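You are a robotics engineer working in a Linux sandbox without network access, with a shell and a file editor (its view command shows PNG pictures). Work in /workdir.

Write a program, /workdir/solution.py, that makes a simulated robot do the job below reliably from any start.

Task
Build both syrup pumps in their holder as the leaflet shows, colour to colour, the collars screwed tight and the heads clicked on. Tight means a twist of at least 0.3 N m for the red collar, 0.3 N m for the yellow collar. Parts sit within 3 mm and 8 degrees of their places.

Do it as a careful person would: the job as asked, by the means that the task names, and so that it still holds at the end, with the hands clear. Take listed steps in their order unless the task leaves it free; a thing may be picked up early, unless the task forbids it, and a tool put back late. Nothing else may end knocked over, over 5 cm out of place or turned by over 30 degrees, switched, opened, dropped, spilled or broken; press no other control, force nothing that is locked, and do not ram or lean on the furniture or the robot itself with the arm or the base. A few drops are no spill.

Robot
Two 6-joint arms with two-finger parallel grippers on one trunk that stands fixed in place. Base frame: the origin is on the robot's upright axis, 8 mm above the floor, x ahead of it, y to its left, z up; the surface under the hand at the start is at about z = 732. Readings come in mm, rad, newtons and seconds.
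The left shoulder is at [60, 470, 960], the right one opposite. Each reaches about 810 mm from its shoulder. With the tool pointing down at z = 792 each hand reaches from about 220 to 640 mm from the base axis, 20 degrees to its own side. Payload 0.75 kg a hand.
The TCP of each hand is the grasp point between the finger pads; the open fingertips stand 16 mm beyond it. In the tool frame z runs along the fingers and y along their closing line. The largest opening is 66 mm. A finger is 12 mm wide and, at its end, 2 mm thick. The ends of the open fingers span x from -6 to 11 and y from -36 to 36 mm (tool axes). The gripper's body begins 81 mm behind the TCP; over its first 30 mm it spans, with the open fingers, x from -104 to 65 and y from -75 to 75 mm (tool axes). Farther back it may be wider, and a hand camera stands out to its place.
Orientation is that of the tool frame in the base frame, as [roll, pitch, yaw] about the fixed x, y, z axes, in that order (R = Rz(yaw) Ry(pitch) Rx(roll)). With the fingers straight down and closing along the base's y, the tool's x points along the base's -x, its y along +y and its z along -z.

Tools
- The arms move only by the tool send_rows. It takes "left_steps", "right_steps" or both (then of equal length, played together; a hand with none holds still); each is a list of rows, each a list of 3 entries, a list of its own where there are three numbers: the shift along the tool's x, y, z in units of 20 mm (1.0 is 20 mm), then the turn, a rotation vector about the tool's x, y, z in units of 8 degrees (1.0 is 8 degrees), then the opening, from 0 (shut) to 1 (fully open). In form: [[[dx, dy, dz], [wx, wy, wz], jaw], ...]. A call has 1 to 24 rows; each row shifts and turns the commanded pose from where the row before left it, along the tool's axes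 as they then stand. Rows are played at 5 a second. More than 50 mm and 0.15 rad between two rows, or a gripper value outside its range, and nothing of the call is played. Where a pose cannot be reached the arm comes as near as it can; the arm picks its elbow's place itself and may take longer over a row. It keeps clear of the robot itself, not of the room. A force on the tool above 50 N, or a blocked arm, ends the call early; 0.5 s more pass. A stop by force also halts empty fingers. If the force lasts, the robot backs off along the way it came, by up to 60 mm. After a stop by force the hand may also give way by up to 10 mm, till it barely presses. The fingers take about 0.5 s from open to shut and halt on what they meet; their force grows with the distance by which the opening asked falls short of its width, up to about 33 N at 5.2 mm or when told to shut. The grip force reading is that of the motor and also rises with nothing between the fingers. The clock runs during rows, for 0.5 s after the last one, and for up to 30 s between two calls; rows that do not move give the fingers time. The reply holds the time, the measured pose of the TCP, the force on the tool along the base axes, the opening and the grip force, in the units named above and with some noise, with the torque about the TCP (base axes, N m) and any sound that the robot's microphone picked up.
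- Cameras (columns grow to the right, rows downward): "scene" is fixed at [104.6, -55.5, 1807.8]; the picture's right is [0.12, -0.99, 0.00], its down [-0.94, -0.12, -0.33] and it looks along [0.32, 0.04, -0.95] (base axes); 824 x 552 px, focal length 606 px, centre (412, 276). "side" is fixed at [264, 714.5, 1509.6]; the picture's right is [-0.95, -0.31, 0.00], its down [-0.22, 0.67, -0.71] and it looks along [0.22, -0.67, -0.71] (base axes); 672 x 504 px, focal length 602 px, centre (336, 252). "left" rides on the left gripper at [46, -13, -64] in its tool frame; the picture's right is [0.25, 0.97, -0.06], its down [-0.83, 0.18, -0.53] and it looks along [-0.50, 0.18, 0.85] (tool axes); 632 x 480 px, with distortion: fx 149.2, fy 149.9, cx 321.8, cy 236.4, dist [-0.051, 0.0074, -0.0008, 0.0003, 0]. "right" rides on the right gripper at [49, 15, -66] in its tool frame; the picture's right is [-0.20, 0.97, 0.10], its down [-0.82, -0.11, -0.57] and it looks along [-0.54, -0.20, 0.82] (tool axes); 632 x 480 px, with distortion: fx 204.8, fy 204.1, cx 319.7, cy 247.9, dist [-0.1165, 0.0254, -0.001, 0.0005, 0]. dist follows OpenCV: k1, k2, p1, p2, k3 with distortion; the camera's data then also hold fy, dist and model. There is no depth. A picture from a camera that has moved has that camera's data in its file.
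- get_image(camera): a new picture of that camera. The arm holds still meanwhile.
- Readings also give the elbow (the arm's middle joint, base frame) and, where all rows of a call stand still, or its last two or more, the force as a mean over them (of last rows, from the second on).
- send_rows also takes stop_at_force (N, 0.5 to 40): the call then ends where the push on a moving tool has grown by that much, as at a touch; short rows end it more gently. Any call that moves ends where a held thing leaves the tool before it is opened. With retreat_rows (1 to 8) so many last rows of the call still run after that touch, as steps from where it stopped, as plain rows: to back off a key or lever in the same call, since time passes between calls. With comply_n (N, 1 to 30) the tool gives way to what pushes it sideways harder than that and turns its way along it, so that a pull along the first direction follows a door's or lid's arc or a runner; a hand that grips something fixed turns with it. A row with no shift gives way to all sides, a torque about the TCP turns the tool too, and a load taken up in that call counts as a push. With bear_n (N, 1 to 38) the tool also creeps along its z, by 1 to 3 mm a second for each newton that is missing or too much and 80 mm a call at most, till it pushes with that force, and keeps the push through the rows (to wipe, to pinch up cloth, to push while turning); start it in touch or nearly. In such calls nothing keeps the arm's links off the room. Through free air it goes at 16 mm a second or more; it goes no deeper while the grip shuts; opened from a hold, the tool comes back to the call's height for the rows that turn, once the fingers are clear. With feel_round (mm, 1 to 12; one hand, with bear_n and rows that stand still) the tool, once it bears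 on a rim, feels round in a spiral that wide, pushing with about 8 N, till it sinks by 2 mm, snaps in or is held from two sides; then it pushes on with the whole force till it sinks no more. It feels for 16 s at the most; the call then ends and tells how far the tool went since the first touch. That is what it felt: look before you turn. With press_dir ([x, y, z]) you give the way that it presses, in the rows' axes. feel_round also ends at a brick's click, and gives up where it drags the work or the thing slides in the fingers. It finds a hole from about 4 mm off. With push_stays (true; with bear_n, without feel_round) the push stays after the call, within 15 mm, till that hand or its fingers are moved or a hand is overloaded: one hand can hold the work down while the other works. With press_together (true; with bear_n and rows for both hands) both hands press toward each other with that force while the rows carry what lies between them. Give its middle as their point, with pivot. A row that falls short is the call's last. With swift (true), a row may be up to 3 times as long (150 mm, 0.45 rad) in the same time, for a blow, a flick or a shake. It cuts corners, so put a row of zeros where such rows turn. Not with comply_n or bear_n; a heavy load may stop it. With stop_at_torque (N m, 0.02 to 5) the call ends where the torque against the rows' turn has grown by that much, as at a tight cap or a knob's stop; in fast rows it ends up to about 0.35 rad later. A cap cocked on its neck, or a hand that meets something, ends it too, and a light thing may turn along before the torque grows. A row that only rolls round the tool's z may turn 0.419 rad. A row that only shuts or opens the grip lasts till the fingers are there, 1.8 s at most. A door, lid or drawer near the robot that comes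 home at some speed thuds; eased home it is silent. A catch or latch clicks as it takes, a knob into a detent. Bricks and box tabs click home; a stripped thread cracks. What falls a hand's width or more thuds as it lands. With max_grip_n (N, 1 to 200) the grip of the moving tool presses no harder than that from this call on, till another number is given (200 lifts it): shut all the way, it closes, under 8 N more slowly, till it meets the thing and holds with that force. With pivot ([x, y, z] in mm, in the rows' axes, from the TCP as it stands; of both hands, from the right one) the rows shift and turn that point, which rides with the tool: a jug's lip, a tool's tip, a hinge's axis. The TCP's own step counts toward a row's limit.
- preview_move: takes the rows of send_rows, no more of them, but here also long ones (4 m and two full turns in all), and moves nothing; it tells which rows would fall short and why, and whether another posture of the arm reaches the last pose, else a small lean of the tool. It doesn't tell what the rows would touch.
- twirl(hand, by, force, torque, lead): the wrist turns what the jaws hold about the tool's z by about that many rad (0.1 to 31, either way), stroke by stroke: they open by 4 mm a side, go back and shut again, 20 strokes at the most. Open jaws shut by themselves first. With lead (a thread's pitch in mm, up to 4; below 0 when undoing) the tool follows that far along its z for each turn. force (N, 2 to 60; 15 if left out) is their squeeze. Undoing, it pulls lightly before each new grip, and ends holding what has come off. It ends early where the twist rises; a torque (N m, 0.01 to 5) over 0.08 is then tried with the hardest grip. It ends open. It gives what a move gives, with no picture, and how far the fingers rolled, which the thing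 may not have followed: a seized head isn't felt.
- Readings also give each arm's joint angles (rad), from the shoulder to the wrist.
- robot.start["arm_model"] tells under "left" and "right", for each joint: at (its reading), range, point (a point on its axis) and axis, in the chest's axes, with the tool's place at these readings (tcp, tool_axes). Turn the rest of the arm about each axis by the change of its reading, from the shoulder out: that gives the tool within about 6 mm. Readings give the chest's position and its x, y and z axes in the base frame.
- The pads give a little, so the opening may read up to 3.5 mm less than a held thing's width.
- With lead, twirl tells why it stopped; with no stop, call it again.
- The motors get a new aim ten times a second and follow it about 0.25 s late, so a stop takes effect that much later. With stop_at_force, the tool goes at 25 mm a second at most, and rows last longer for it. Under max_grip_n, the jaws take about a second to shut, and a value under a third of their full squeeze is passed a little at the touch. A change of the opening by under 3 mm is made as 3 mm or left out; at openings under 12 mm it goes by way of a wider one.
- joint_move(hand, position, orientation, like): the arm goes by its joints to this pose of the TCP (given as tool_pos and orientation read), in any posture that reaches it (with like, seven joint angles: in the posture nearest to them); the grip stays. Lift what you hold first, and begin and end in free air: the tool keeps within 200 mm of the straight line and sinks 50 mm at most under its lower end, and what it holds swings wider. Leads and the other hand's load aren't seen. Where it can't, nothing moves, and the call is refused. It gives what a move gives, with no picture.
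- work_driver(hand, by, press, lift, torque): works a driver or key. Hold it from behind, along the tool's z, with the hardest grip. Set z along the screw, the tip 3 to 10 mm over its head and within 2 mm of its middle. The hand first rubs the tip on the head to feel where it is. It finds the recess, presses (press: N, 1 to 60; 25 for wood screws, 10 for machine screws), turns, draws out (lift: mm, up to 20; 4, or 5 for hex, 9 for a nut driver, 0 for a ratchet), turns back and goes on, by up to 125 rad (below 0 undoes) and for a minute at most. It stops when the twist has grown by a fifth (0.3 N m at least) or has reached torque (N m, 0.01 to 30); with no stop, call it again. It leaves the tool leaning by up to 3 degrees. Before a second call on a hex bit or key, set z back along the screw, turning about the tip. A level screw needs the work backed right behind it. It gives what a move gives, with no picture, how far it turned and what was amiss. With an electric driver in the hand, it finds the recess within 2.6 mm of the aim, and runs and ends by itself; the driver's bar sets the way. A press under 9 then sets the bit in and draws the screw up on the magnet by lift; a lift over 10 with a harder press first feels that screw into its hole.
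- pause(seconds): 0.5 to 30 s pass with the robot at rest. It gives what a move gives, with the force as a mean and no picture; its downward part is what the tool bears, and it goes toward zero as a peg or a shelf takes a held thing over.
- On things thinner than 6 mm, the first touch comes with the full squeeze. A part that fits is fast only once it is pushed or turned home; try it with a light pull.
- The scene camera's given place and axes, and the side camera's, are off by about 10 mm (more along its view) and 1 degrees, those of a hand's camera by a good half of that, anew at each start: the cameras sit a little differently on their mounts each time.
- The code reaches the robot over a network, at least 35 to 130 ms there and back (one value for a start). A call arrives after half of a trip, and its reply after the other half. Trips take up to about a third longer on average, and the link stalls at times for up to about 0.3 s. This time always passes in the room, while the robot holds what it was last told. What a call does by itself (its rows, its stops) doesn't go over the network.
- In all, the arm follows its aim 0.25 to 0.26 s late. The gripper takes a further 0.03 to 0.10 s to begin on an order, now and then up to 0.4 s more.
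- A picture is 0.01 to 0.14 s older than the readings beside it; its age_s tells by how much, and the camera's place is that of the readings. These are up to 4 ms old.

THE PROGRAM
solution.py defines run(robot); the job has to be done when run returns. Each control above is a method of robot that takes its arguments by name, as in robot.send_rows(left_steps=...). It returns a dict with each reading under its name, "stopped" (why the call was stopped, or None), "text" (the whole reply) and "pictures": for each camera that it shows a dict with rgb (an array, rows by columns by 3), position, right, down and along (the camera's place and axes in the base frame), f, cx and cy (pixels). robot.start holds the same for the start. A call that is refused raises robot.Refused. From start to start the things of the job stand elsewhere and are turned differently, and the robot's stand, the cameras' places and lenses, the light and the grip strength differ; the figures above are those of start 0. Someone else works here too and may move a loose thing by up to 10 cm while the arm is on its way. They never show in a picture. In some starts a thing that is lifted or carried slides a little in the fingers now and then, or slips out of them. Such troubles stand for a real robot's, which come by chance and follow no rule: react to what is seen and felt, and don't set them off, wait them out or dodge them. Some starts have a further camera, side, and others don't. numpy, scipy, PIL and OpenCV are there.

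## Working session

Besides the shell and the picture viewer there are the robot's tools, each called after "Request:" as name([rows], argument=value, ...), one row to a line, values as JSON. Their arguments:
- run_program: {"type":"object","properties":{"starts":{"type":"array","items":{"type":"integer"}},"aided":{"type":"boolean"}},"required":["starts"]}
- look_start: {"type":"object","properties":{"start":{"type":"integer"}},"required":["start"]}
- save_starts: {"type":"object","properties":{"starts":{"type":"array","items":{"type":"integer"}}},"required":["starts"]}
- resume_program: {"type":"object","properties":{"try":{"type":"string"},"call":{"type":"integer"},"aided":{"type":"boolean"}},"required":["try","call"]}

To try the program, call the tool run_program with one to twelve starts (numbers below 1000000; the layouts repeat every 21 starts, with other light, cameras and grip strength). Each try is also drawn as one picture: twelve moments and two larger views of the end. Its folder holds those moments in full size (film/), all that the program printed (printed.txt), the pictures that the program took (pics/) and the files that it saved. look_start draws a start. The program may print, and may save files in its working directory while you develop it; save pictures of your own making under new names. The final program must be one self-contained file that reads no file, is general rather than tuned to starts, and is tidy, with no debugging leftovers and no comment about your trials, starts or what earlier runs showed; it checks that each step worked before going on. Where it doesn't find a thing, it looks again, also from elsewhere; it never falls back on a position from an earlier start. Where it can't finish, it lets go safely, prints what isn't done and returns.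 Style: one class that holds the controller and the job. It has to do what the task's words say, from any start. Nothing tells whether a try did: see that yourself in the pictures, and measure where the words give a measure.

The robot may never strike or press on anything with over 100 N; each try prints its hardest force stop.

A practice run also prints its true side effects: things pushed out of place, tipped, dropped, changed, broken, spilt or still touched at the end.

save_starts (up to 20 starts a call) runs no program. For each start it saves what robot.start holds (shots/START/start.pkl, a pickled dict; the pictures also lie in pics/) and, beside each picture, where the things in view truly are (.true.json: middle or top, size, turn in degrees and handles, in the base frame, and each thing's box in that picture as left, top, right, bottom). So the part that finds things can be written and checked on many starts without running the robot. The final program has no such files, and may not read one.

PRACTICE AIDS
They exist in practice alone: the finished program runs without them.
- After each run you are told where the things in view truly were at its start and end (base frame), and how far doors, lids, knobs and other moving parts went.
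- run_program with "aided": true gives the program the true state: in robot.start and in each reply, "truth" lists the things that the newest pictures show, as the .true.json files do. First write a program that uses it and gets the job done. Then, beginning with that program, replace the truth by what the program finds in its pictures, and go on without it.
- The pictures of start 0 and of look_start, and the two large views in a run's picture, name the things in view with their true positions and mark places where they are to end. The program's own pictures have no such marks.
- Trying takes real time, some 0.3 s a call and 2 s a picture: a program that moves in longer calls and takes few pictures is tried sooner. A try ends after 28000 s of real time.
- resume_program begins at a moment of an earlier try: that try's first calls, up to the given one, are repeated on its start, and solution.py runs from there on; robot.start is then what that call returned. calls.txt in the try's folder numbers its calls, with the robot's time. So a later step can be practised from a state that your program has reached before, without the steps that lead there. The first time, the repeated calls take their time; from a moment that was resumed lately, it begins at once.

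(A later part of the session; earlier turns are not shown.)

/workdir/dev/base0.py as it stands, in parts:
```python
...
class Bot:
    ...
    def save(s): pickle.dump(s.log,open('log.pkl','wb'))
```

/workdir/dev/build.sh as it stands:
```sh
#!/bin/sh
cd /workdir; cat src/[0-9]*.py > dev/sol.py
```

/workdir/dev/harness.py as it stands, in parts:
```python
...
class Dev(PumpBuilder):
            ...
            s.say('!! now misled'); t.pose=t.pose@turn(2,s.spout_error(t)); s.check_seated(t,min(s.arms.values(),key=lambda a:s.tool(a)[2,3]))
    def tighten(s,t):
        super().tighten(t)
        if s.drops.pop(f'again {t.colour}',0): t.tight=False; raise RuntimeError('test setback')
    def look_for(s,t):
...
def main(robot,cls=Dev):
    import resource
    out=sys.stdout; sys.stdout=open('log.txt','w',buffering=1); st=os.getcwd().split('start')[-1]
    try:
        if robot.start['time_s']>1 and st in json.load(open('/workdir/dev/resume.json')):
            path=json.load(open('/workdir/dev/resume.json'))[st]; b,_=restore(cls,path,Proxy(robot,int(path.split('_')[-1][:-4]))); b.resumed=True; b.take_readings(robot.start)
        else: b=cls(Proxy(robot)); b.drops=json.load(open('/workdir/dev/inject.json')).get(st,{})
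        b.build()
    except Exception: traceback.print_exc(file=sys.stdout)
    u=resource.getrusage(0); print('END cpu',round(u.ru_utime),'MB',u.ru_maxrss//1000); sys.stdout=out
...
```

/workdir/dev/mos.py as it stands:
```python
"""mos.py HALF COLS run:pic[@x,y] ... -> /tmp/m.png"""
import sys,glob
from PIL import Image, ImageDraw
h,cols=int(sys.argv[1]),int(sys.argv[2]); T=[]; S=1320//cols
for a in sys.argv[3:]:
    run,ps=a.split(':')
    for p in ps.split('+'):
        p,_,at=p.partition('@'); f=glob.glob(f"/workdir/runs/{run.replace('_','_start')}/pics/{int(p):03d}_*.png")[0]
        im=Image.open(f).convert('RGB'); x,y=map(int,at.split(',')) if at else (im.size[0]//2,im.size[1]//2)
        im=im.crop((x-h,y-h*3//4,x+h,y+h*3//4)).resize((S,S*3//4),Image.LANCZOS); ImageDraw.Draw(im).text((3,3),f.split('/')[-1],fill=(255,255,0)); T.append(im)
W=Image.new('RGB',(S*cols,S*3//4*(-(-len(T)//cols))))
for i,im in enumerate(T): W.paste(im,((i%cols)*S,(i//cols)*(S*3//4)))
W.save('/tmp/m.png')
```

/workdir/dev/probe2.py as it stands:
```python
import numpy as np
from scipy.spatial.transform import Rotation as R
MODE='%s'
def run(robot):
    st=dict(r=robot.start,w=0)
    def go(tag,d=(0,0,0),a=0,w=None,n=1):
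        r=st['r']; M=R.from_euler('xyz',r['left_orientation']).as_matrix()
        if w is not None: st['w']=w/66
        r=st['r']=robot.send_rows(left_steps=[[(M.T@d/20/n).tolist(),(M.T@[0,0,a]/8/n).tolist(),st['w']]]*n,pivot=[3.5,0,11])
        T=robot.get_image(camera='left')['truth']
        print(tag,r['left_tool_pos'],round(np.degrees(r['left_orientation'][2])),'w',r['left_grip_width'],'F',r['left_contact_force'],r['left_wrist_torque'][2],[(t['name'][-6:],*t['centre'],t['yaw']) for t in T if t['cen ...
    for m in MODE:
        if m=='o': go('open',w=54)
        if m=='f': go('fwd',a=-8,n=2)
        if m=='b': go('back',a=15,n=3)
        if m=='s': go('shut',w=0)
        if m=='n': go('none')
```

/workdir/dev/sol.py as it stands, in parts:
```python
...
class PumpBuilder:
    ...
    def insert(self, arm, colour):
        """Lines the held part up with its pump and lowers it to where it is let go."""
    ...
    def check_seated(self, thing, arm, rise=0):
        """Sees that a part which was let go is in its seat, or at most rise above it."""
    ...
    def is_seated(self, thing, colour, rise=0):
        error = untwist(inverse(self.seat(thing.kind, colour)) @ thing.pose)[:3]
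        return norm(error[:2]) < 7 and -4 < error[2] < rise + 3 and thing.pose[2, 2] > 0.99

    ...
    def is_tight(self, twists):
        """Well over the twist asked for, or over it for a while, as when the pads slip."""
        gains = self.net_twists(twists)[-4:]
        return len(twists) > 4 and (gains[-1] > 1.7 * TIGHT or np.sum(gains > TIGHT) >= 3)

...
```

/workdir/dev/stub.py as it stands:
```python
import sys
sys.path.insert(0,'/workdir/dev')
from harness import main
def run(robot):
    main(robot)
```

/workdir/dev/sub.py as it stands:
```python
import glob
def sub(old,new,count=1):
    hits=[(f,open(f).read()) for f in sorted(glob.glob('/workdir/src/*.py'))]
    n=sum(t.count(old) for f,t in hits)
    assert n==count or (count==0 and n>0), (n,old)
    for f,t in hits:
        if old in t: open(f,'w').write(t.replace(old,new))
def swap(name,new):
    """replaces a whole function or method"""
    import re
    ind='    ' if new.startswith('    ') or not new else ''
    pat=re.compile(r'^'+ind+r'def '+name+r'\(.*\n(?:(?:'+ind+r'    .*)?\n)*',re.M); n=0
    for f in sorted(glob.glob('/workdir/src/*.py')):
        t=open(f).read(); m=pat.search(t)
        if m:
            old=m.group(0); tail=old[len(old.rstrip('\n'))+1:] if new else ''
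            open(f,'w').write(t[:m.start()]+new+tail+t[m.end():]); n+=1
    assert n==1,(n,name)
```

Request:
resume_program(try="061_start144", call=445, aided=true)

```text
start 144: the program ran to its end; ended at 729 s after 14 calls; force stops 0; side effects: sp collar red is still touched; picture: runs/063_start144/film.png
truly, at the start (base frame, mm): strawberry bottle middle [308.0, 445.0, 785.0], turned 122.0 degrees; pump barrel middle [272.0, 198.0, 787.0], turned -174.0 degrees; pump spring middle [622.0, 295.0, 751.0], turned 83.0 degrees; pump plunger middle [415.0, 305.0, 763.0], turned 79.0 degrees; mango bottle middle [709.0, -188.0, 785.0], turned -92.0 degrees; pump barrel middle [488.0, -322.0, 787.0], turned -164.0 degrees; valve ball middle [549.0, -148.0, 762.0], turned -71.0 degrees; pump spring middle [478.0, -18.0, 751.0], turned 4.0 degrees; pump plunger middle [404.0, -96.0, 763.0], turned 74.0 degrees; red collar middle [606.0, -15.0, 750.0], turned 31.0 degrees; red pump head middle [465.0, 101.0, 747.0], turned -159.0 degrees; yellow collar middle [613.0, -82.0, 750.0], turned -175.0 degrees; yellow pump head middle [256.0, 261.0, 747.0], turned -1.0 degrees; drying rack middle [526.0, 319.0, 754.0], turned -65.0 degrees; drying rack middle [579.0, -232.0, 754.0], turned -71.0 degrees
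truly, at the end (base frame, mm): strawberry bottle middle [528.0, 87.0, 790.0], turned 94.0 degrees; pump plunger middle [529.0, 86.0, 860.0], turned 5.0 degrees; mango bottle middle [538.0, -18.0, 789.0], turned -84.0 degrees; pump barrel middle [537.0, -19.0, 800.0], turned 154.0 degrees; pump plunger middle [537.0, -18.0, 860.0], turned 31.0 degrees; red collar middle [529.0, 87.0, 847.0], turned -117.0 degrees; red pump head middle [465.0, 101.0, 747.0], turned -159.0 degrees; yellow collar middle [613.0, -82.0, 750.0], turned -175.0 degrees; yellow pump head middle [256.0, 261.0, 747.0], turned -1.0 degrees; leaflet middle [780.0, 135.0, 871.0], turned -80.0 degrees; drying rack middle [526.0, 319.0, 754.0], turned -65.0 degrees; drying rack middle [579.0, -232.0, 754.0], turned -71.0 degrees
none [530.1, 93.5, 853.1] 131 w 41.0 F [-5.9, 3.0, -0.2] 0.37 [('bottle', 529.0, 88.0, 790.0, 95.0), ('lunger', 531.0, 89.0, 861.0, 2.0), ('collar', 530.0, 89.0, 849.0, -69.0)] 
fwd [530.9, 93.7, 853.7] 125 w 41.0 F [-7.6, 3.3, 0.1] 0.96 [('bottle', 529.0, 88.0, 790.0, 95.0), ('lunger', 531.0, 90.0, 861.0, 2.0), ('collar', 530.0, 89.0, 849.0, -74.0)] 
fwd [528.8, 91.5, 853.4] 113 w 40.9 F [-8.1, 3.7, -0.2] 0.08 [('bottle', 528.0, 87.0, 790.0, 94.0), ('lunger', 528.0, 87.0, 860.0, 5.0), ('collar', 528.0, 88.0, 848.0, -85.0)] 
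fwd [529.4, 90.8, 853.4] 105 w 40.9 F [-8.0, 3.2, -0.5] 0.11 [('bottle', 528.0, 87.0, 789.0, 94.0), ('lunger', 529.0, 87.0, 860.0, 5.0), ('collar', 528.0, 87.0, 848.0, -93.0)] 
fwd [529.2, 90.4, 853.9] 96 w 40.9 F [-7.6, 4.2, -0.3] 0.07 [('bottle', 528.0, 87.0, 789.0, 95.0), ('lunger', 528.0, 87.0, 860.0, 5.0), ('collar', 528.0, 87.0, 847.0, -101.0)] 
fwd [530.2, 90.6, 853.9] 88 w 40.9 F [-10.5, 4.4, 0.5] 0.14 [('bottle', 528.0, 87.0, 789.0, 94.0), ('lunger', 529.0, 86.0, 860.0, 5.0), ('collar', 528.0, 87.0, 847.0, -109.0)] 
fwd [530.5, 90.1, 854.3] 81 w 40.9 F [-9.5, 5.8, 1.3] 0.12 [('bottle', 528.0, 87.0, 790.0, 94.0), ('lunger', 529.0, 86.0, 860.0, 5.0), ('collar', 529.0, 86.0, 847.0, -117.0)]
```

```bash
cd /workdir && cp dev/final_060.py solution.py && python - <<'E'
import glob
from PIL import Image
f=sorted(glob.glob('runs/062_start144/pics/*.png'))[-2:]+sorted(glob.glob('runs/063_start144/pics/*left.png'))[-1:]
print(f)
W=Image.new('RGB',(1320,960))
for i,p in enumerate(f): W.paste(Image.open(p).convert('RGB').resize((660,480)),(660*(i%2),480*(i//2)))
W.save('/tmp/m.png')
E
```

```text
['runs/062_start144/pics/490_left.png', 'runs/062_start144/pics/491_scene.png', 'runs/063_start144/pics/504_left.png']
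```

View /tmp/m.png

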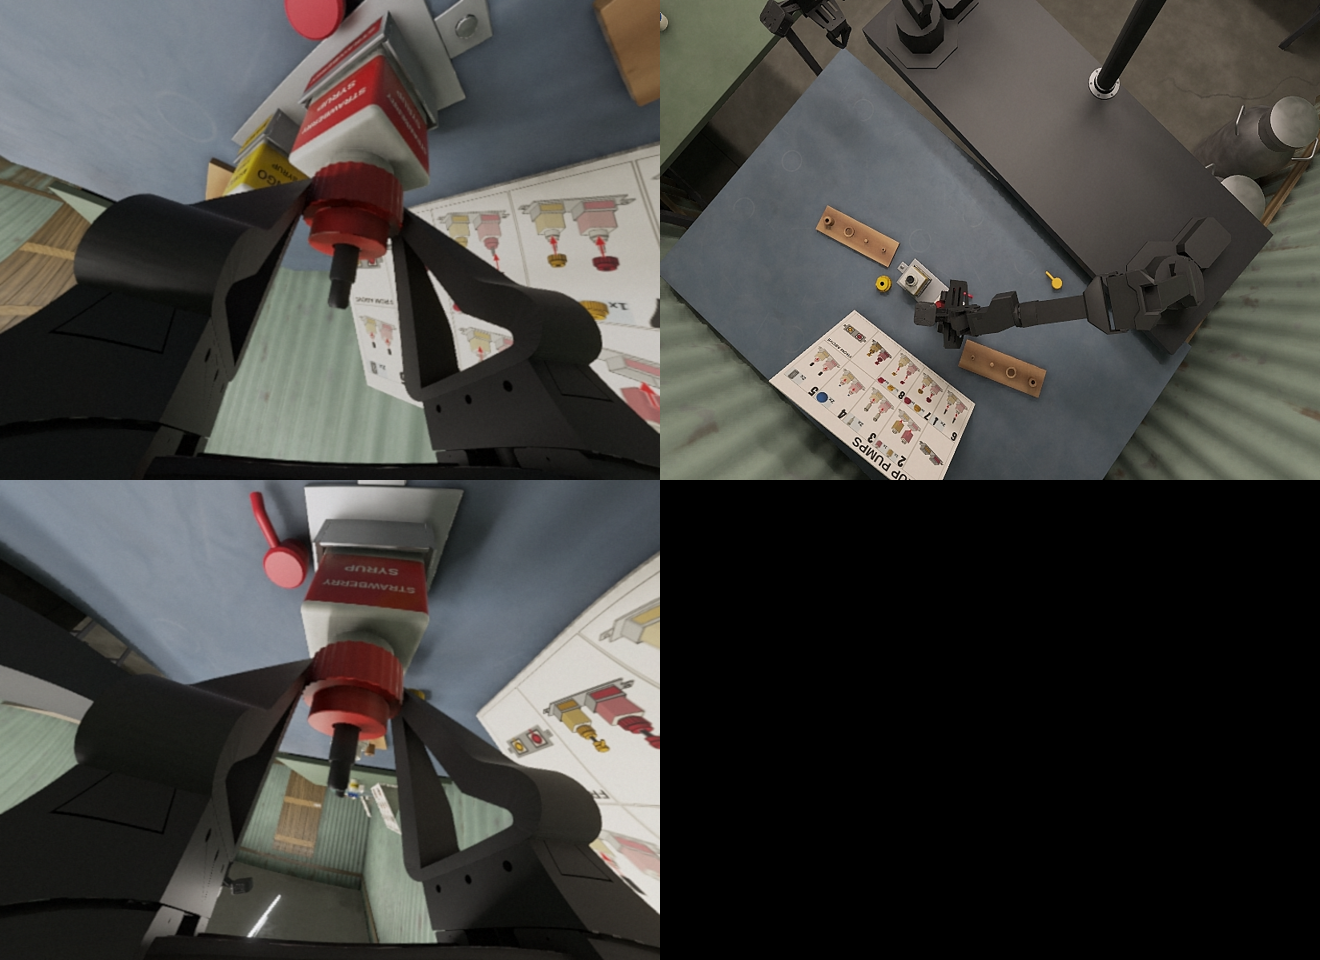

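```bash
cd /workdir && sed 's/%s/osfffff/' dev/probe2.py > solution.py
```

```text
(no output)
```

Request:
resume_program(try="061_start144", call=445, aided=true)

```text
start 144: the program ran to its end; ended at 730 s after 14 calls; force stops 0; side effects: sp collar red is still touched; picture: runs/064_start144/film.png
truly, at the start (base frame, mm): strawberry bottle middle [308.0, 445.0, 785.0], turned 122.0 degrees; pump barrel middle [272.0, 198.0, 787.0], turned -174.0 degrees; pump spring middle [622.0, 295.0, 751.0], turned 83.0 degrees; pump plunger middle [415.0, 305.0, 763.0], turned 79.0 degrees; mango bottle middle [709.0, -188.0, 785.0], turned -92.0 degrees; pump barrel middle [488.0, -322.0, 787.0], turned -164.0 degrees; valve ball middle [549.0, -148.0, 762.0], turned -71.0 degrees; pump spring middle [478.0, -18.0, 751.0], turned 4.0 degrees; pump plunger middle [404.0, -96.0, 763.0], turned 74.0 degrees; red collar middle [606.0, -15.0, 750.0], turned 31.0 degrees; red pump head middle [465.0, 101.0, 747.0], turned -159.0 degrees; yellow collar middle [613.0, -82.0, 750.0], turned -175.0 degrees; yellow pump head middle [256.0, 261.0, 747.0], turned -1.0 degrees; drying rack middle [526.0, 319.0, 754.0], turned -65.0 degrees; drying rack middle [579.0, -232.0, 754.0], turned -71.0 degrees
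truly, at the end (base frame, mm): strawberry bottle middle [529.0, 87.0, 790.0], turned 95.0 degrees; pump plunger middle [530.0, 86.0, 861.0], turned 10.0 degrees; mango bottle middle [538.0, -18.0, 789.0], turned -84.0 degrees; pump barrel middle [537.0, -19.0, 800.0], turned 154.0 degrees; pump plunger middle [537.0, -18.0, 860.0], turned 31.0 degrees; red collar middle [530.0, 85.0, 848.0], turned -107.0 degrees; red pump head middle [465.0, 101.0, 747.0], turned -159.0 degrees; yellow collar middle [613.0, -82.0, 750.0], turned -175.0 degrees; yellow pump head middle [256.0, 261.0, 747.0], turned -1.0 degrees; leaflet middle [780.0, 135.0, 871.0], turned -80.0 degrees; drying rack middle [526.0, 319.0, 754.0], turned -65.0 degrees; drying rack middle [579.0, -232.0, 754.0], turned -71.0 degrees
open [530.3, 93.4, 853.4] 132 w 54.0 F [-2.2, 1.1, -0.6] -0.03 [('bottle', 528.0, 87.0, 789.0, 96.0), ('lunger', 528.0, 86.0, 860.0, 5.0), ('collar', 528.0, 87.0, 848.0, -67.0)] 
shut [529.7, 93.1, 853.4] 132 w 41.1 F [-0.5, -0.8, 0.6] 0.01 [('bottle', 529.0, 87.0, 790.0, 96.0), ('lunger', 531.0, 88.0, 861.0, 10.0), ('collar', 530.0, 88.0, 848.0, -68.0)] 
fwd [529.7, 93.0, 853.6] 124 w 41.1 F [-5.8, 4.5, 0.9] 0.04 [('bottle', 529.0, 88.0, 790.0, 95.0), ('lunger', 530.0, 88.0, 860.0, 10.0), ('collar', 530.0, 88.0, 848.0, -75.0)] 
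fwd [530.1, 92.2, 854.1] 116 w 41.1 F [-7.4, 5.4, 1.4] 0.12 [('bottle', 529.0, 87.0, 790.0, 95.0), ('lunger', 530.0, 88.0, 861.0, 10.0), ('collar', 530.0, 87.0, 848.0, -83.0)] 
fwd [530.2, 91.3, 854.5] 108 w 41.1 F [-7.5, 3.7, 1.5] 0.03 [('bottle', 529.0, 87.0, 790.0, 95.0), ('lunger', 530.0, 86.0, 861.0, 9.0), ('collar', 529.0, 86.0, 848.0, -91.0)] 
fwd [530.6, 90.9, 855.3] 100 w 41.1 F [-3.9, 1.0, 0.8] 0.03 [('bottle', 528.0, 87.0, 790.0, 96.0), ('lunger', 530.0, 87.0, 861.0, 10.0), ('collar', 529.0, 86.0, 848.0, -99.0)] 
fwd [531.2, 90.2, 855.5] 92 w 41.1 F [-7.7, 4.2, 1.6] 0.11 [('bottle', 529.0, 87.0, 790.0, 95.0), ('lunger', 530.0, 86.0, 861.0, 10.0), ('collar', 530.0, 85.0, 848.0, -107.0)]
```

```bash
cd /workdir && sed 's/%s/bbfffffffff/' dev/probe2.py > solution.py
```

```text
(no output)
```

Request:
resume_program(try="061_start144", call=445, aided=true)

```text
start 144: the program ran to its end; ended at 734 s after 22 calls; force stops 0; side effects: sp collar red is still touched; picture: runs/065_start144/film.png
truly, at the start (base frame, mm): strawberry bottle middle [308.0, 445.0, 785.0], turned 122.0 degrees; pump barrel middle [272.0, 198.0, 787.0], turned -174.0 degrees; pump spring middle [622.0, 295.0, 751.0], turned 83.0 degrees; pump plunger middle [415.0, 305.0, 763.0], turned 79.0 degrees; mango bottle middle [709.0, -188.0, 785.0], turned -92.0 degrees; pump barrel middle [488.0, -322.0, 787.0], turned -164.0 degrees; valve ball middle [549.0, -148.0, 762.0], turned -71.0 degrees; pump spring middle [478.0, -18.0, 751.0], turned 4.0 degrees; pump plunger middle [404.0, -96.0, 763.0], turned 74.0 degrees; red collar middle [606.0, -15.0, 750.0], turned 31.0 degrees; red pump head middle [465.0, 101.0, 747.0], turned -159.0 degrees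; yellow collar middle [613.0, -82.0, 750.0], turned -175.0 degrees; yellow pump head middle [256.0, 261.0, 747.0], turned -1.0 degrees; drying rack middle [526.0, 319.0, 754.0], turned -65.0 degrees; drying rack middle [579.0, -232.0, 754.0], turned -71.0 degrees
truly, at the end (base frame, mm): strawberry bottle middle [528.0, 87.0, 790.0], turned 96.0 degrees; pump plunger middle [529.0, 85.0, 861.0], turned 15.0 degrees; mango bottle middle [538.0, -18.0, 789.0], turned -84.0 degrees; pump barrel middle [537.0, -19.0, 800.0], turned 154.0 degrees; pump plunger middle [537.0, -18.0, 860.0], turned 31.0 degrees; red collar middle [528.0, 85.0, 848.0], turned -113.0 degrees; red pump head middle [465.0, 101.0, 747.0], turned -159.0 degrees; yellow collar middle [613.0, -82.0, 750.0], turned -175.0 degrees; yellow pump head middle [256.0, 261.0, 747.0], turned -1.0 degrees; leaflet middle [780.0, 135.0, 871.0], turned -80.0 degrees; drying rack middle [526.0, 319.0, 754.0], turned -65.0 degrees; drying rack middle [579.0, -232.0, 754.0], turned -71.0 degrees
back [528.9, 91.8, 851.3] 142 w 41.1 F [0.4, -0.2, 6.9] -0.26 [('bottle', 529.0, 87.0, 789.0, 97.0), ('lunger', 529.0, 87.0, 860.0, 9.0), ('collar', 529.0, 87.0, 848.0, -58.0)] 
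back [528.9, 94.0, 852.0] 158 w 41.0 F [-5.7, 5.3, -0.6] -0.02 [('bottle', 529.0, 88.0, 791.0, 97.0), ('lunger', 530.0, 89.0, 861.0, 17.0), ('collar', 529.0, 89.0, 849.0, -42.0)] 
fwd [529.9, 92.4, 851.7] 151 w 41.0 F [0.7, -1.6, 0.4] 0.02 [('bottle', 529.0, 87.0, 790.0, 96.0), ('lunger', 531.0, 88.0, 861.0, 15.0), ('collar', 530.0, 87.0, 848.0, -49.0)] 
fwd [529.9, 91.4, 851.4] 142 w 41.0 F [1.8, -2.6, 5.0] 0.04 [('bottle', 529.0, 86.0, 790.0, 96.0), ('lunger', 530.0, 87.0, 860.0, 15.0), ('collar', 530.0, 87.0, 848.0, -58.0)] 
fwd [528.9, 92.4, 852.8] 134 w 41.0 F [-4.8, 4.6, -0.5] 0.02 [('bottle', 528.0, 87.0, 791.0, 95.0), ('lunger', 529.0, 88.0, 861.0, 15.0), ('collar', 529.0, 87.0, 849.0, -66.0)] 
fwd [529.1, 92.0, 853.0] 127 w 41.0 F [-7.0, 3.2, -0.3] 0.07 [('bottle', 528.0, 87.0, 790.0, 96.0), ('lunger', 529.0, 87.0, 861.0, 15.0), ('collar', 529.0, 87.0, 848.0, -73.0)] 
fwd [528.8, 90.9, 853.7] 118 w 41.0 F [-5.3, 3.0, -0.6] 0.06 [('bottle', 528.0, 87.0, 791.0, 96.0), ('lunger', 529.0, 87.0, 861.0, 15.0), ('collar', 528.0, 86.0, 849.0, -81.0)] 
fwd [529.1, 90.2, 853.8] 110 w 41.0 F [-5.3, 2.1, -0.3] 0.09 [('bottle', 528.0, 87.0, 790.0, 96.0), ('lunger', 529.0, 86.0, 861.0, 15.0), ('collar', 528.0, 86.0, 848.0, -89.0)] 
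fwd [529.3, 90.5, 854.2] 102 w 41.0 F [-5.7, 2.3, -0.2] 0.12 [('bottle', 528.0, 87.0, 790.0, 96.0), ('lunger', 528.0, 87.0, 861.0, 15.0), ('collar', 528.0, 86.0, 848.0, -97.0)] 
fwd [529.8, 89.7, 854.3] 94 w 41.0 F [-7.4, 3.5, 0.5] 0.1 [('bottle', 528.0, 87.0, 790.0, 96.0), ('lunger', 529.0, 86.0, 861.0, 15.0), ('collar', 528.0, 86.0, 848.0, -105.0)] 
fwd [530.1, 89.4, 854.5] 86 w 41.0 F [-8.7, 3.4, 0.3] 0.09 [('bottle', 528.0, 87.0, 790.0, 96.0), ('lunger', 529.0, 85.0, 861.0, 15.0), ('collar', 528.0, 85.0, 848.0, -113.0)]
```

```bash
cd /workdir && cp dev/final_060.py solution.py; grep -n "stroke\|look1.*collar\|look2.*collar" runs/031_start26/log.txt | tail -22 | cut -c1-200; python - <<'E'
import glob,re
import numpy as np
# estimated collar height at the end of tightening against the first look
out=[]
for f in sorted(glob.glob('/workdir/runs/0[45]*/log.txt')):
    L=open(f).read().split('CHECKPOINT')
    for part in L:
        if 'stroke' not in part: continue
        z=[float(m[3]) for m in re.finditer(r'look\d.*collar at \[\s*([-\d.]+)\s+([-\d.]+)\s+([-\d.]+)\s*\]',part[part.index('stroke'):])]
        if len(z)>3: out.append(np.array(z)-z[-1])
for o in out[::3]: print(o.round(1))
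E
```

```text
233:[618 930s]   stroke right 70 7 9 2 7 12 15 13 w 41.0 off [0.6 0.5 1.7]
234:[621 936s]   look1 0.60 [0.6, 0.6, 0.61] collar at [560.5 -15.4  96.1] ax [0.1 0.1] ERR [-1.5 -0.6  1.1] moved 0.6 0.3
236:[630 947s]   stroke right 70 17 7 -1 4 6 10 13 w 41.4 off [ 2.5 -0.2  4.9]
237:[633 952s]   look1 0.58 [0.58, 0.54, 0.57] collar at [559.5 -15.7  95.4] ax [-0.2  0. ] ERR [-1.5  0.7  0.8] moved 1.2 0.2
239:[642 964s]   stroke right 70 17 9 -1 6 12 11 14 w 41.9 off [ 0.5 -0.2  0.4]
240:[645 970s]   look1 0.51 [0.51, 0.49, 0.51] collar at [559.5 -15.9  94.7] ax [-0.  -0.1] ERR [-1.5 -0.   0.5] moved 0.7 0.7
242:[654 981s]   stroke right 70 13 4 4 7 11 13 12 w 41.0 off [-0.4 -0.6 -0.2]
243:[657 986s]   look1 0.59 [0.59, 0.54, 0.61] collar at [559.5 -16.3  94. ] ax [-0.2 -0.1] ERR [-1.5  0.3  1.2] moved 0.8 0.3
245:[666 998s]   stroke right 70 12 8 0 5 9 12 19 w 41.0 off [ 0.2 -0.2  1.4]
246:[669 1003s]   look1 0.50 [0.5, 0.52, 0.52] collar at [560.1 -16.3  93.5] ax [-0.2 -0.2] ERR [-2.  -0.6  0.6] moved 0.7 0.5
248:[678 1015s]   stroke right 70 9 9 2 11 9 9 16 w 41.8 off [0.1 0.3 0.7]
249:[681 1020s]   look1 0.53 [0.53, 0.52, 0.55] collar at [559.5 -15.7  93. ] ax [-0.2 -0.2] ERR [-1.5  0.7  1.2] moved 1.0 0.2
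251:[690 1032s]   stroke right 70 11 6 1 5 10 14 14 w 41.6 off [ 1.  -0.5  3.6]
252:[693 1037s]   look1 0.53 [0.53, 0.51, 0.49] collar at [559.6 -15.9  92.2] ax [-0.1 -0.2] ERR [-1.6 -0.   0.9] moved 0.8 0.4
254:[702 1049s]   stroke right 70 10 5 3 0 7 10 15 w 40.9 off [2.4 0.3 7.3]
255:[705 1055s]   look1 0.55 [0.55, 0.48, 0.52] collar at [559.8 -15.7  91.8] ax [-0.1 -0.2] ERR [-1.7  0.8  0.3] moved 0.5 0.5
257:[714 1067s]   stroke right 70 9 7 0 9 10 11 15 w 41.8 off [ 0.  -0.3  1.4]
258:[717 1072s]   look1 0.51 [0.51, 0.53, 0.5] collar at [559.8 -16.3  91.1] ax [-0.  -0.5] ERR [-1.8  0.4  1.1] moved 0.9 0.9
260:[726 1083s]   stroke right 70 11 11 0 5 10 12 14 w 41.8 off [-0.9  0.9 -0.3]
261:[729 1088s]   look1 0.52 [0.52, 0.52, 0.54] collar at [559.3 -16.6  90.7] ax [-0.1 -0.6] ERR [-2.3 -0.3  0.4] moved 0.7 0.4
263:[737 1099s]   stroke right 66 9 9 -2 9 11 116 w 40.9 off [-0.8  1.3 -0.5]
264:[741 1102s]   look2 0.62 [0.62, 0.64, 0.61] collar at [559.6 -16.6  90.1] ax [-0.4 -0.4] ERR [-1.4  0.7  1.1] moved 0.7 0.7
[ 5.6  4.7  4.1  2.9  2.5  1.6  1.  -0.2  0. ]
[4.8 4.  2.8 1.9 0.8 0. ]
[6.1 4.8 3.8 3.  1.9 1.  0.  0. ]
[ 5.9  4.9  4.   3.1  2.3  1.7  0.7 -0.1  0. ]
[5.7 5.2 4.4 3.5 2.8 2.1 1.4 0.4 0. ]
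[4.7 3.7 2.8 2.  1.1 0.3 0. ]
[4.9 4.1 3.1 2.2 1.1 0.1 0. ]
[5.3 4.7 4.2 3.9 3.3 2.4 1.8 1.1 0.4 0. ]
[6.5 5.5 4.6 3.8 2.8 1.8 0.8 0. ]
[7.  6.2 5.7 4.9 4.3 3.3 2.9 2.2 1.3 0.5 0. ]
[5.5 4.8 4.1 3.  1.9 1.2 0.2 0. ]
[4.3 3.3 2.3 1.4 0.2 0. ]
[5.2 4.2 3.1 2.2 1.5 0.2 0. ]
[6.3 5.7 5.2 4.2 3.4 3.1 2.2 1.4 0.8 0.2 0. ]
[4.2 3.3 2.3 1.5 0.4 0. ]
[5.5 4.3 3.4 2.4 1.5 0.5 0. ]
[7.1 5.9 4.8 4.  2.7 1.7 0.6 0. ]
[4.6 3.6 2.7 2.  1.1 0.4 0. ]
```

```bash
cd /workdir && cmp solution.py dev/final_060.py && python - <<'E'
import sys; sys.path.insert(0,'/workdir/dev')
from sub import sub
sub("""        self.check_seated(collar, arm)
        if not self.is_tight(twists):
            collar.pump = None
            raise RuntimeError('the collar does not get tight')
""","""        self.check_seated(collar, arm, THREAD)
        if not self.is_tight(twists):
            collar.pump = None
            raise RuntimeError('the collar does not get tight')
        if not self.is_seated(collar, collar.pump):          # it stays on, for a fresh grip
            raise RuntimeError('the collar binds before it is down')
""")
sub("self.check_seated(thing, arm, 8 * (thing.kind == 'collar'))","self.check_seated(thing, arm, THREAD * (thing.kind == 'collar'))")
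sub("""TIGHT, FREE_TWIST = 0.3, 0.2 ""","""THREAD = 8                                                   # how far a collar screws down at most
TIGHT, FREE_TWIST = 0.3, 0.2 """)
E
sh dev/build.sh; diff dev/sol.py dev/final_060.py
grep get_image runs/061_start147/calls.txt | awk '{print $1, $2}' > /tmp/a; ls runs/061_start147/pics | grep png | grep -v ^000 | sort -n > /tmp/b; paste /tmp/a /tmp/b | tail -26 | tr '\n\t' '; '; echo
python dev/mos.py 150 4 061_147:$(tail -22 /tmp/b | head -16 | awk -F_ '{printf "%s%s@320,170", (NR>1?"+":""), $1}')
python - <<'E'
import glob,re
rows=[]
for f in sorted(glob.glob('/workdir/runs/*/log.txt')):
    for part in open(f).read().split('CHECKPOINT'):
        s=[(int(m[1]),m[2]) for m in re.finditer(r'stroke \w+ (\d+) ([-\d ]+) w',part)]
        if s: rows.append((sum(x[0] for x in s),f[14:-8],s[-1][1]))
for r in sorted(rows)[4:14]: print(r)
E
```

```text
703d702
< THREAD = 8                                                   # how far a collar screws down at most
2106c2105
<         self.check_seated(collar, arm, THREAD)
---
>         self.check_seated(collar, arm)
2110,2111d2108
<         if not self.is_seated(collar, collar.pump):          # it stays on, for a fresh grip
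<             raise RuntimeError('the collar binds before it is down')
2173c2170
<             self.check_seated(thing, arm, THREAD * (thing.kind == 'collar'))
---
>             self.check_seated(thing, arm, 8 * (thing.kind == 'collar'))
844 1225.1 896_right.png;847 1234.8 899_left.png;848 1234.8 900_right.png;851 1237.7 903_left.png;852 1237.8 904_right.png;867 1252.7 920_left.png;868 1252.8 921_right.png;873 1269.5 926_left.png;874 1269.6 927_right.png;876 1271.5 929_left.png;877 1271.6 930_right.png;884 1278.4 937_left.png;885 1278.5 938_right.png;889 1291.3 942_right.png;891 1293.2 944_right.png;896 1298.5 949_right.png;899 1308.6 952_left.png;900 1308.7 953_right.png;903 1311.5 957_left.png;904 1311.6 958_right.png;912 1317.7 966_left.png;913 1317.8 967_right.png;921 1324.2 975_left.png;922 1324.3 976_right.png;926 1328.2 980_left.png;927 1328.2 981_right.png;
(650, '035_start59', '3 2 1 38 47 40')
(655, '035_start59', '27 34 40 53 58')
(658, '031_start38', '7 5 -1 13 45 57')
(658, '031_start38', '9 44 56 70')
(658, '039_start80', '2 4 5 4 52 63')
(660, '039_start80', '33 52 52 76')
(674, '033_start41', '16 15 26 99')
(677, '033_start41', '16 16 12 6 1 2 76')
(677, '039_start83', '16 13 13 8 2 24 86')
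(677, '039_start83', '16 20 13 5 3 15 76')
```

View /tmp/m.png

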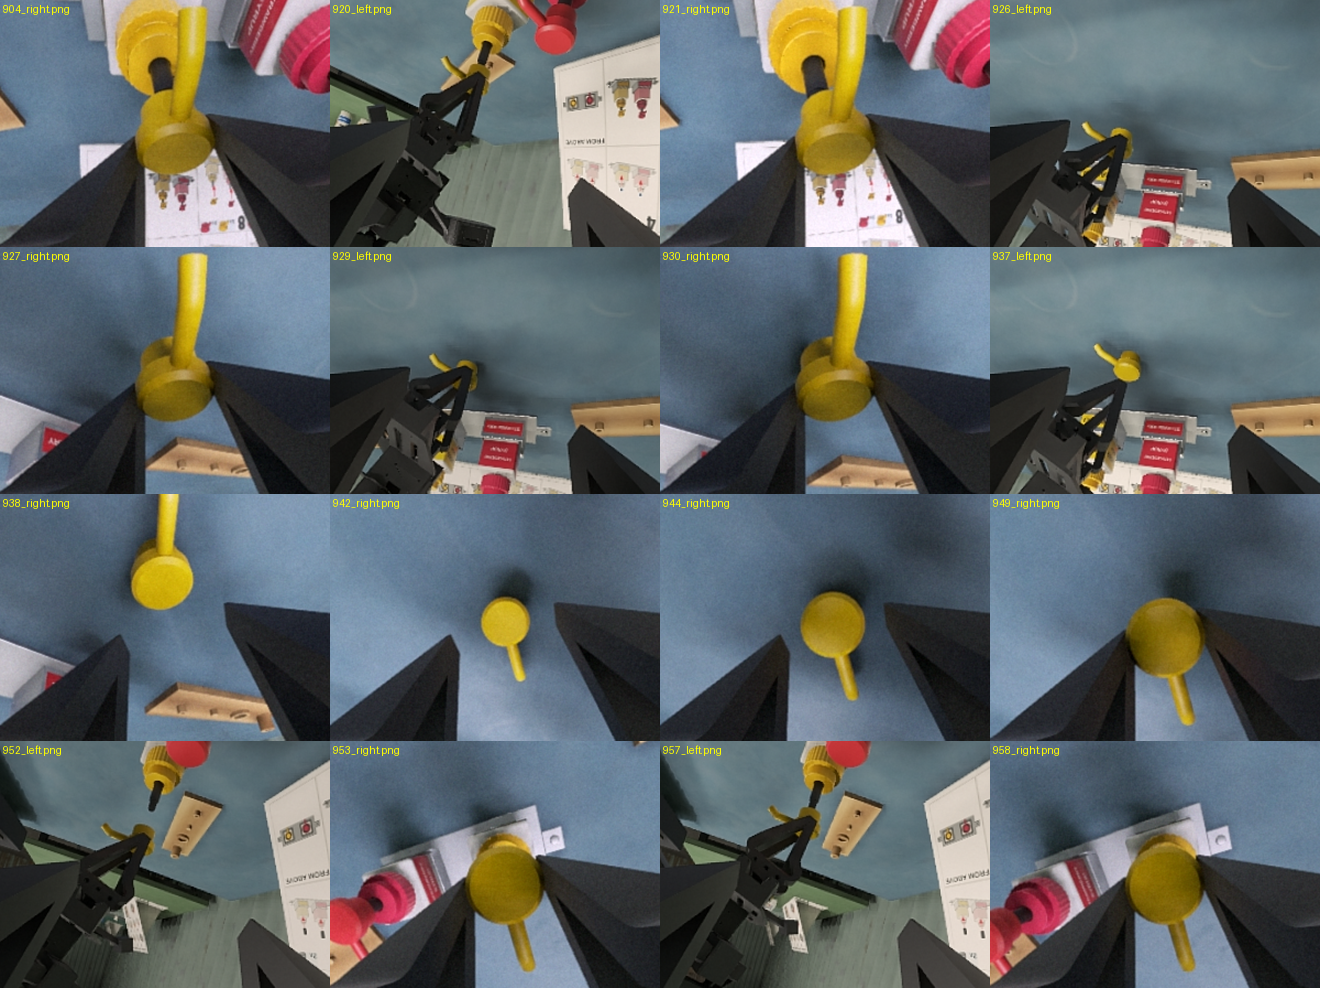

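```bash
cd /workdir && python - <<'E'
t=open('dev/harness.py').read()
t=t.replace("""    def tighten(s,t):
        super().tighten(t)
""","""    fake=0
    def twist_on(s,a,t): return super().twist_on(a,t)+s.fake
    def tighten(s,t):
        s.fake=s.drops.pop(f'bind {t.colour}',0)
        try: super().tighten(t)
        finally: s.fake=0
""")
open('dev/harness.py','w').write(t)
open('dev/inject.json','w').write('{"132":{"bind yellow":0.7},"144":{"bind yellow":0.7}}')
E
cp dev/stub.py solution.py
```

```text
(no output)
```

Request:
run_program(starts=[132,144], aided=true)

```text
start 132: the program ran to its end; ended at 1247 s after 833 calls; force stops 0; side effects: none; picture: runs/066_start132/film.png
truly, at the start (base frame, mm): strawberry bottle middle [374.0, 405.0, 778.0], turned 115.0 degrees; pump barrel middle [563.0, 201.0, 780.0], turned -81.0 degrees; valve ball middle [454.0, 229.0, 757.0], turned -98.0 degrees; pump spring middle [510.0, 184.0, 748.0], turned -106.0 degrees; pump plunger middle [285.0, 71.0, 758.0], turned -78.0 degrees; mango bottle middle [421.0, -404.0, 778.0], turned -47.0 degrees; pump barrel middle [348.0, -125.0, 780.0], turned 107.0 degrees; valve ball middle [613.0, -89.0, 757.0], turned -98.0 degrees; pump spring middle [481.0, -94.0, 742.0], turned -17.0 degrees; pump plunger middle [472.0, -274.0, 758.0], turned 142.0 degrees; red collar middle [416.0, -30.0, 747.0], turned -176.0 degrees; red pump head middle [236.0, 118.0, 744.0], turned 123.0 degrees; yellow collar middle [344.0, 27.0, 747.0], turned -54.0 degrees; yellow pump head middle [602.0, 13.0, 744.0], turned 22.0 degrees; drying rack middle [601.0, -168.0, 750.0], turned -98.0 degrees; drying rack middle [465.0, 308.0, 750.0], turned -98.0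 degrees
truly, at the end (base frame, mm): strawberry bottle middle [468.0, 81.0, 782.0], turned 94.0 degrees; pump barrel middle [469.0, 81.0, 791.0], turned -102.0 degrees; pump spring middle [469.0, 81.0, 806.0], turned -138.0 degrees; pump plunger middle [469.0, 81.0, 844.0], turned -60.0 degrees; mango bottle middle [476.0, -11.0, 782.0], turned -86.0 degrees; pump barrel middle [477.0, -11.0, 791.0], turned 57.0 degrees; pump spring middle [477.0, -11.0, 806.0], turned 84.0 degrees; pump plunger middle [477.0, -11.0, 844.0], turned 130.0 degrees; red collar middle [468.0, 81.0, 827.0], turned 29.0 degrees; red pump head middle [456.0, 80.0, 869.0], turned -86.0 degrees; yellow collar middle [476.0, -11.0, 827.0], turned 126.0 degrees; yellow pump head middle [464.0, -12.0, 869.0], turned -85.0 degrees; drying rack middle [465.0, 308.0, 750.0], turned -98.0 degrees

start 144: the program ran to its end; ended at 1315 s after 861 calls; force stops 0; side effects: none; picture: runs/066_start144/film.png
truly, at the start (base frame, mm): strawberry bottle middle [308.0, 445.0, 785.0], turned 122.0 degrees; pump barrel middle [272.0, 198.0, 787.0], turned -174.0 degrees; pump spring middle [622.0, 295.0, 751.0], turned 83.0 degrees; pump plunger middle [415.0, 305.0, 763.0], turned 79.0 degrees; mango bottle middle [709.0, -188.0, 785.0], turned -92.0 degrees; pump barrel middle [488.0, -322.0, 787.0], turned -164.0 degrees; valve ball middle [549.0, -148.0, 762.0], turned -71.0 degrees; pump spring middle [478.0, -18.0, 751.0], turned 4.0 degrees; pump plunger middle [404.0, -96.0, 763.0], turned 74.0 degrees; red collar middle [606.0, -15.0, 750.0], turned 31.0 degrees; red pump head middle [465.0, 101.0, 747.0], turned -159.0 degrees; yellow collar middle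 [613.0, -82.0, 750.0], turned -175.0 degrees; yellow pump head middle [256.0, 261.0, 747.0], turned -1.0 degrees; drying rack middle [526.0, 319.0, 754.0], turned -65.0 degrees; drying rack middle [579.0, -232.0, 754.0], turned -71.0 degrees
truly, at the end (base frame, mm): strawberry bottle middle [528.0, 87.0, 789.0], turned 96.0 degrees; pump barrel middle [528.0, 87.0, 800.0], turned 158.0 degrees; pump spring middle [529.0, 87.0, 817.0], turned 50.0 degrees; pump plunger middle [528.0, 88.0, 860.0], turned 7.0 degrees; mango bottle middle [540.0, -18.0, 789.0], turned -84.0 degrees; pump barrel middle [539.0, -17.0, 800.0], turned 142.0 degrees; valve ball middle [539.0, -17.0, 791.0], turned -36.0 degrees; pump spring middle [539.0, -17.0, 817.0], turned 16.0 degrees; pump plunger middle [539.0, -18.0, 860.0], turned 18.0 degrees; red collar middle [528.0, 87.0, 841.0], turned -117.0 degrees; red pump head middle [514.0, 86.0, 889.0], turned -84.0 degrees; yellow collar middle [540.0, -18.0, 841.0], turned 38.0 degrees; yellow pump head middle [525.0, -19.0, 888.0], turned -84.0 degrees; drying rack middle [526.0, 319.0, 754.0], turned -65.0 degrees
```

```bash
cd /workdir && cp dev/sol.py solution.py && echo '{}' > dev/inject.json && for d in $(ls -d runs/* | tail -2); do echo $d; grep -E "stroke|trying again|Both|Stopped|Traceback|CHECKPOINT collar" $d/log.txt | cut -c1-110; done
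```

```text
runs/066_start132
[384 623s] CHECKPOINT collar red 1
[422 676s] CHECKPOINT collar red 2
[442 706s]   stroke left 120 0 2 2 2 3 3 2 0 0 0 4 w 36.2 off [-0.  -0.3  0.5]
[458 727s]   stroke left 120 3 4 4 0 3 2 1 3 0 1 -1 w 36.2 off [-0.7 -1.4  0.2]
[474 750s]   stroke left 120 2 2 -1 1 1 2 0 0 -1 0 2 w 36.2 off [-0.7 -0.8  1.1]
[490 772s]   stroke left 120 3 4 4 6 0 -2 1 3 -1 0 -2 w 36.2 off [-0.1 -0.2  0.8]
[506 794s]   stroke left 120 4 3 6 4 3 -1 1 2 1 5 0 w 36.2 off [ 1.  -0.2  1.1]
[522 816s]   stroke left 120 4 2 6 1 0 -1 3 4 0 2 -1 w 36.2 off [-0.3 -0.2  0.3]
[538 838s]   stroke left 120 -2 1 4 -1 2 2 4 4 8 1 6 w 36.2 off [2.2 0.9 1.2]
[544 848s]   stroke left 11 61 w 36.8 off [2.8 0.5 3.8]
[549 852s] CHECKPOINT collar yellow 1
[577 894s] CHECKPOINT collar yellow 2
[591 914s]   stroke right 23 83 79 83 81 81 w 37.4 off [-0.1 -0.2  0.9]
yellow collar: the collar binds before it is down; trying again
[597 921s] CHECKPOINT collar yellow 3
[614 942s]   stroke right 110 14 11 6 6 6 5 10 12 12 13 w 37.1 off [ 0.  -0.4 -0.8]
[629 962s]   stroke right 110 8 9 8 6 2 7 9 13 10 13 w 36.2 off [1.3 0.3 0.1]
[644 981s]   stroke right 110 10 7 7 3 0 7 8 10 12 12 w 37.1 off [ 1.3 -0.7  0.6]
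[659 1002s]   stroke right 110 8 10 5 5 -1 7 9 10 11 14 w 36.8 off [0.1 0.9 0.3]
[674 1022s]   stroke right 110 13 10 7 3 0 2 6 9 6 14 w 36.5 off [ 1.3 -0.7  1.3]
[689 1043s]   stroke right 110 11 11 3 2 1 4 13 9 15 16 w 37.4 off [1.  0.3 0.8]
[704 1064s]   stroke right 110 12 9 3 8 0 6 9 10 12 12 w 36.8 off [1.6 1.3 2.3]
[718 1082s]   stroke right 91 10 11 2 0 0 6 20 58 71 w 36.8 off [-0.6  1.9  0.4]
Both pumps are built.
runs/066_start144
[390 645s] CHECKPOINT collar red 1
[420 687s] CHECKPOINT collar red 2
[438 716s]   stroke left 110 10 7 8 2 0 -1 7 12 9 11 w 41.2 off [ 0.1 -0.1 -0.3]
[453 738s]   stroke left 110 7 13 5 3 0 5 8 11 11 13 w 41.9 off [ 0.  -0.1 -0.2]
[468 759s]   stroke left 110 6 15 7 6 2 1 3 10 14 9 w 42.4 off [-0.  -2.1  4.4]
[483 781s]   stroke left 110 11 8 5 4 1 5 7 8 9 8 w 41.0 off [-0.1 -0.7  0.1]
[498 804s]   stroke left 110 11 9 10 5 -1 2 11 7 3 6 w 42.0 off [-0.  -0.   0.5]
[513 825s]   stroke left 110 7 8 9 4 2 6 6 9 12 14 w 42.1 off [-0.4 -0.4  0.8]
[528 847s]   stroke left 110 12 6 4 3 2 8 5 8 9 10 w 41.0 off [-0.1 -0.   0.6]
[540 866s]   stroke left 77 11 10 10 8 -1 9 90 w 42.4 off [ 0.7 -0.3 -0.1]
[545 870s] CHECKPOINT collar yellow 1
[583 924s] CHECKPOINT collar yellow 2
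[600 950s]   stroke right 23 84 83 84 81 83 w 41.6 off [ 0.8 -0.6  2.6]
yellow collar: the collar binds before it is down; trying again
[606 957s] CHECKPOINT collar yellow 3
[625 980s]   stroke right 90 4 11 13 -2 11 10 9 15 19 w 42.4 off [ 0.5 -0.3  1.1]
[639 999s]   stroke right 90 14 12 2 0 4 11 16 16 20 w 42.4 off [ 0.2 -0.5 -0.4]
[653 1018s]   stroke right 90 13 10 5 0 10 13 13 16 19 w 42.4 off [-0.4  1.3 -0.3]
[667 1037s]   stroke right 90 15 6 4 -2 8 12 10 13 17 w 42.4 off [ 0.1  0.4 -0.3]
[681 1056s]   stroke right 90 17 7 4 0 8 8 9 9 15 w 42.1 off [ 0.8 -0.6 -0. ]
[695 1075s]   stroke right 90 9 11 2 0 4 9 15 11 16 w 42.4 off [ 0.3 -0.2 -0.4]
[709 1094s]   stroke right 90 6 10 5 0 1 12 14 15 15 w 42.4 off [-0.7  1.5 -1.1]
[723 1113s]   stroke right 90 16 9 4 -2 6 14 14 11 16 w 42.4 off [-0.1  0.8 -0.7]
[736 1132s]   stroke right 88 8 5 6 1 4 4 11 65 w 42.1 off [-1.2  1.7  1.7]
Both pumps are built.
```

```bash
cd /workdir && cmp solution.py dev/sol.py && cp solution.py dev/final_067.py && python dev/lint.py; awk 'length>100' solution.py | wc -l
```

```text
long model 61
attrs never read {None}
0
```

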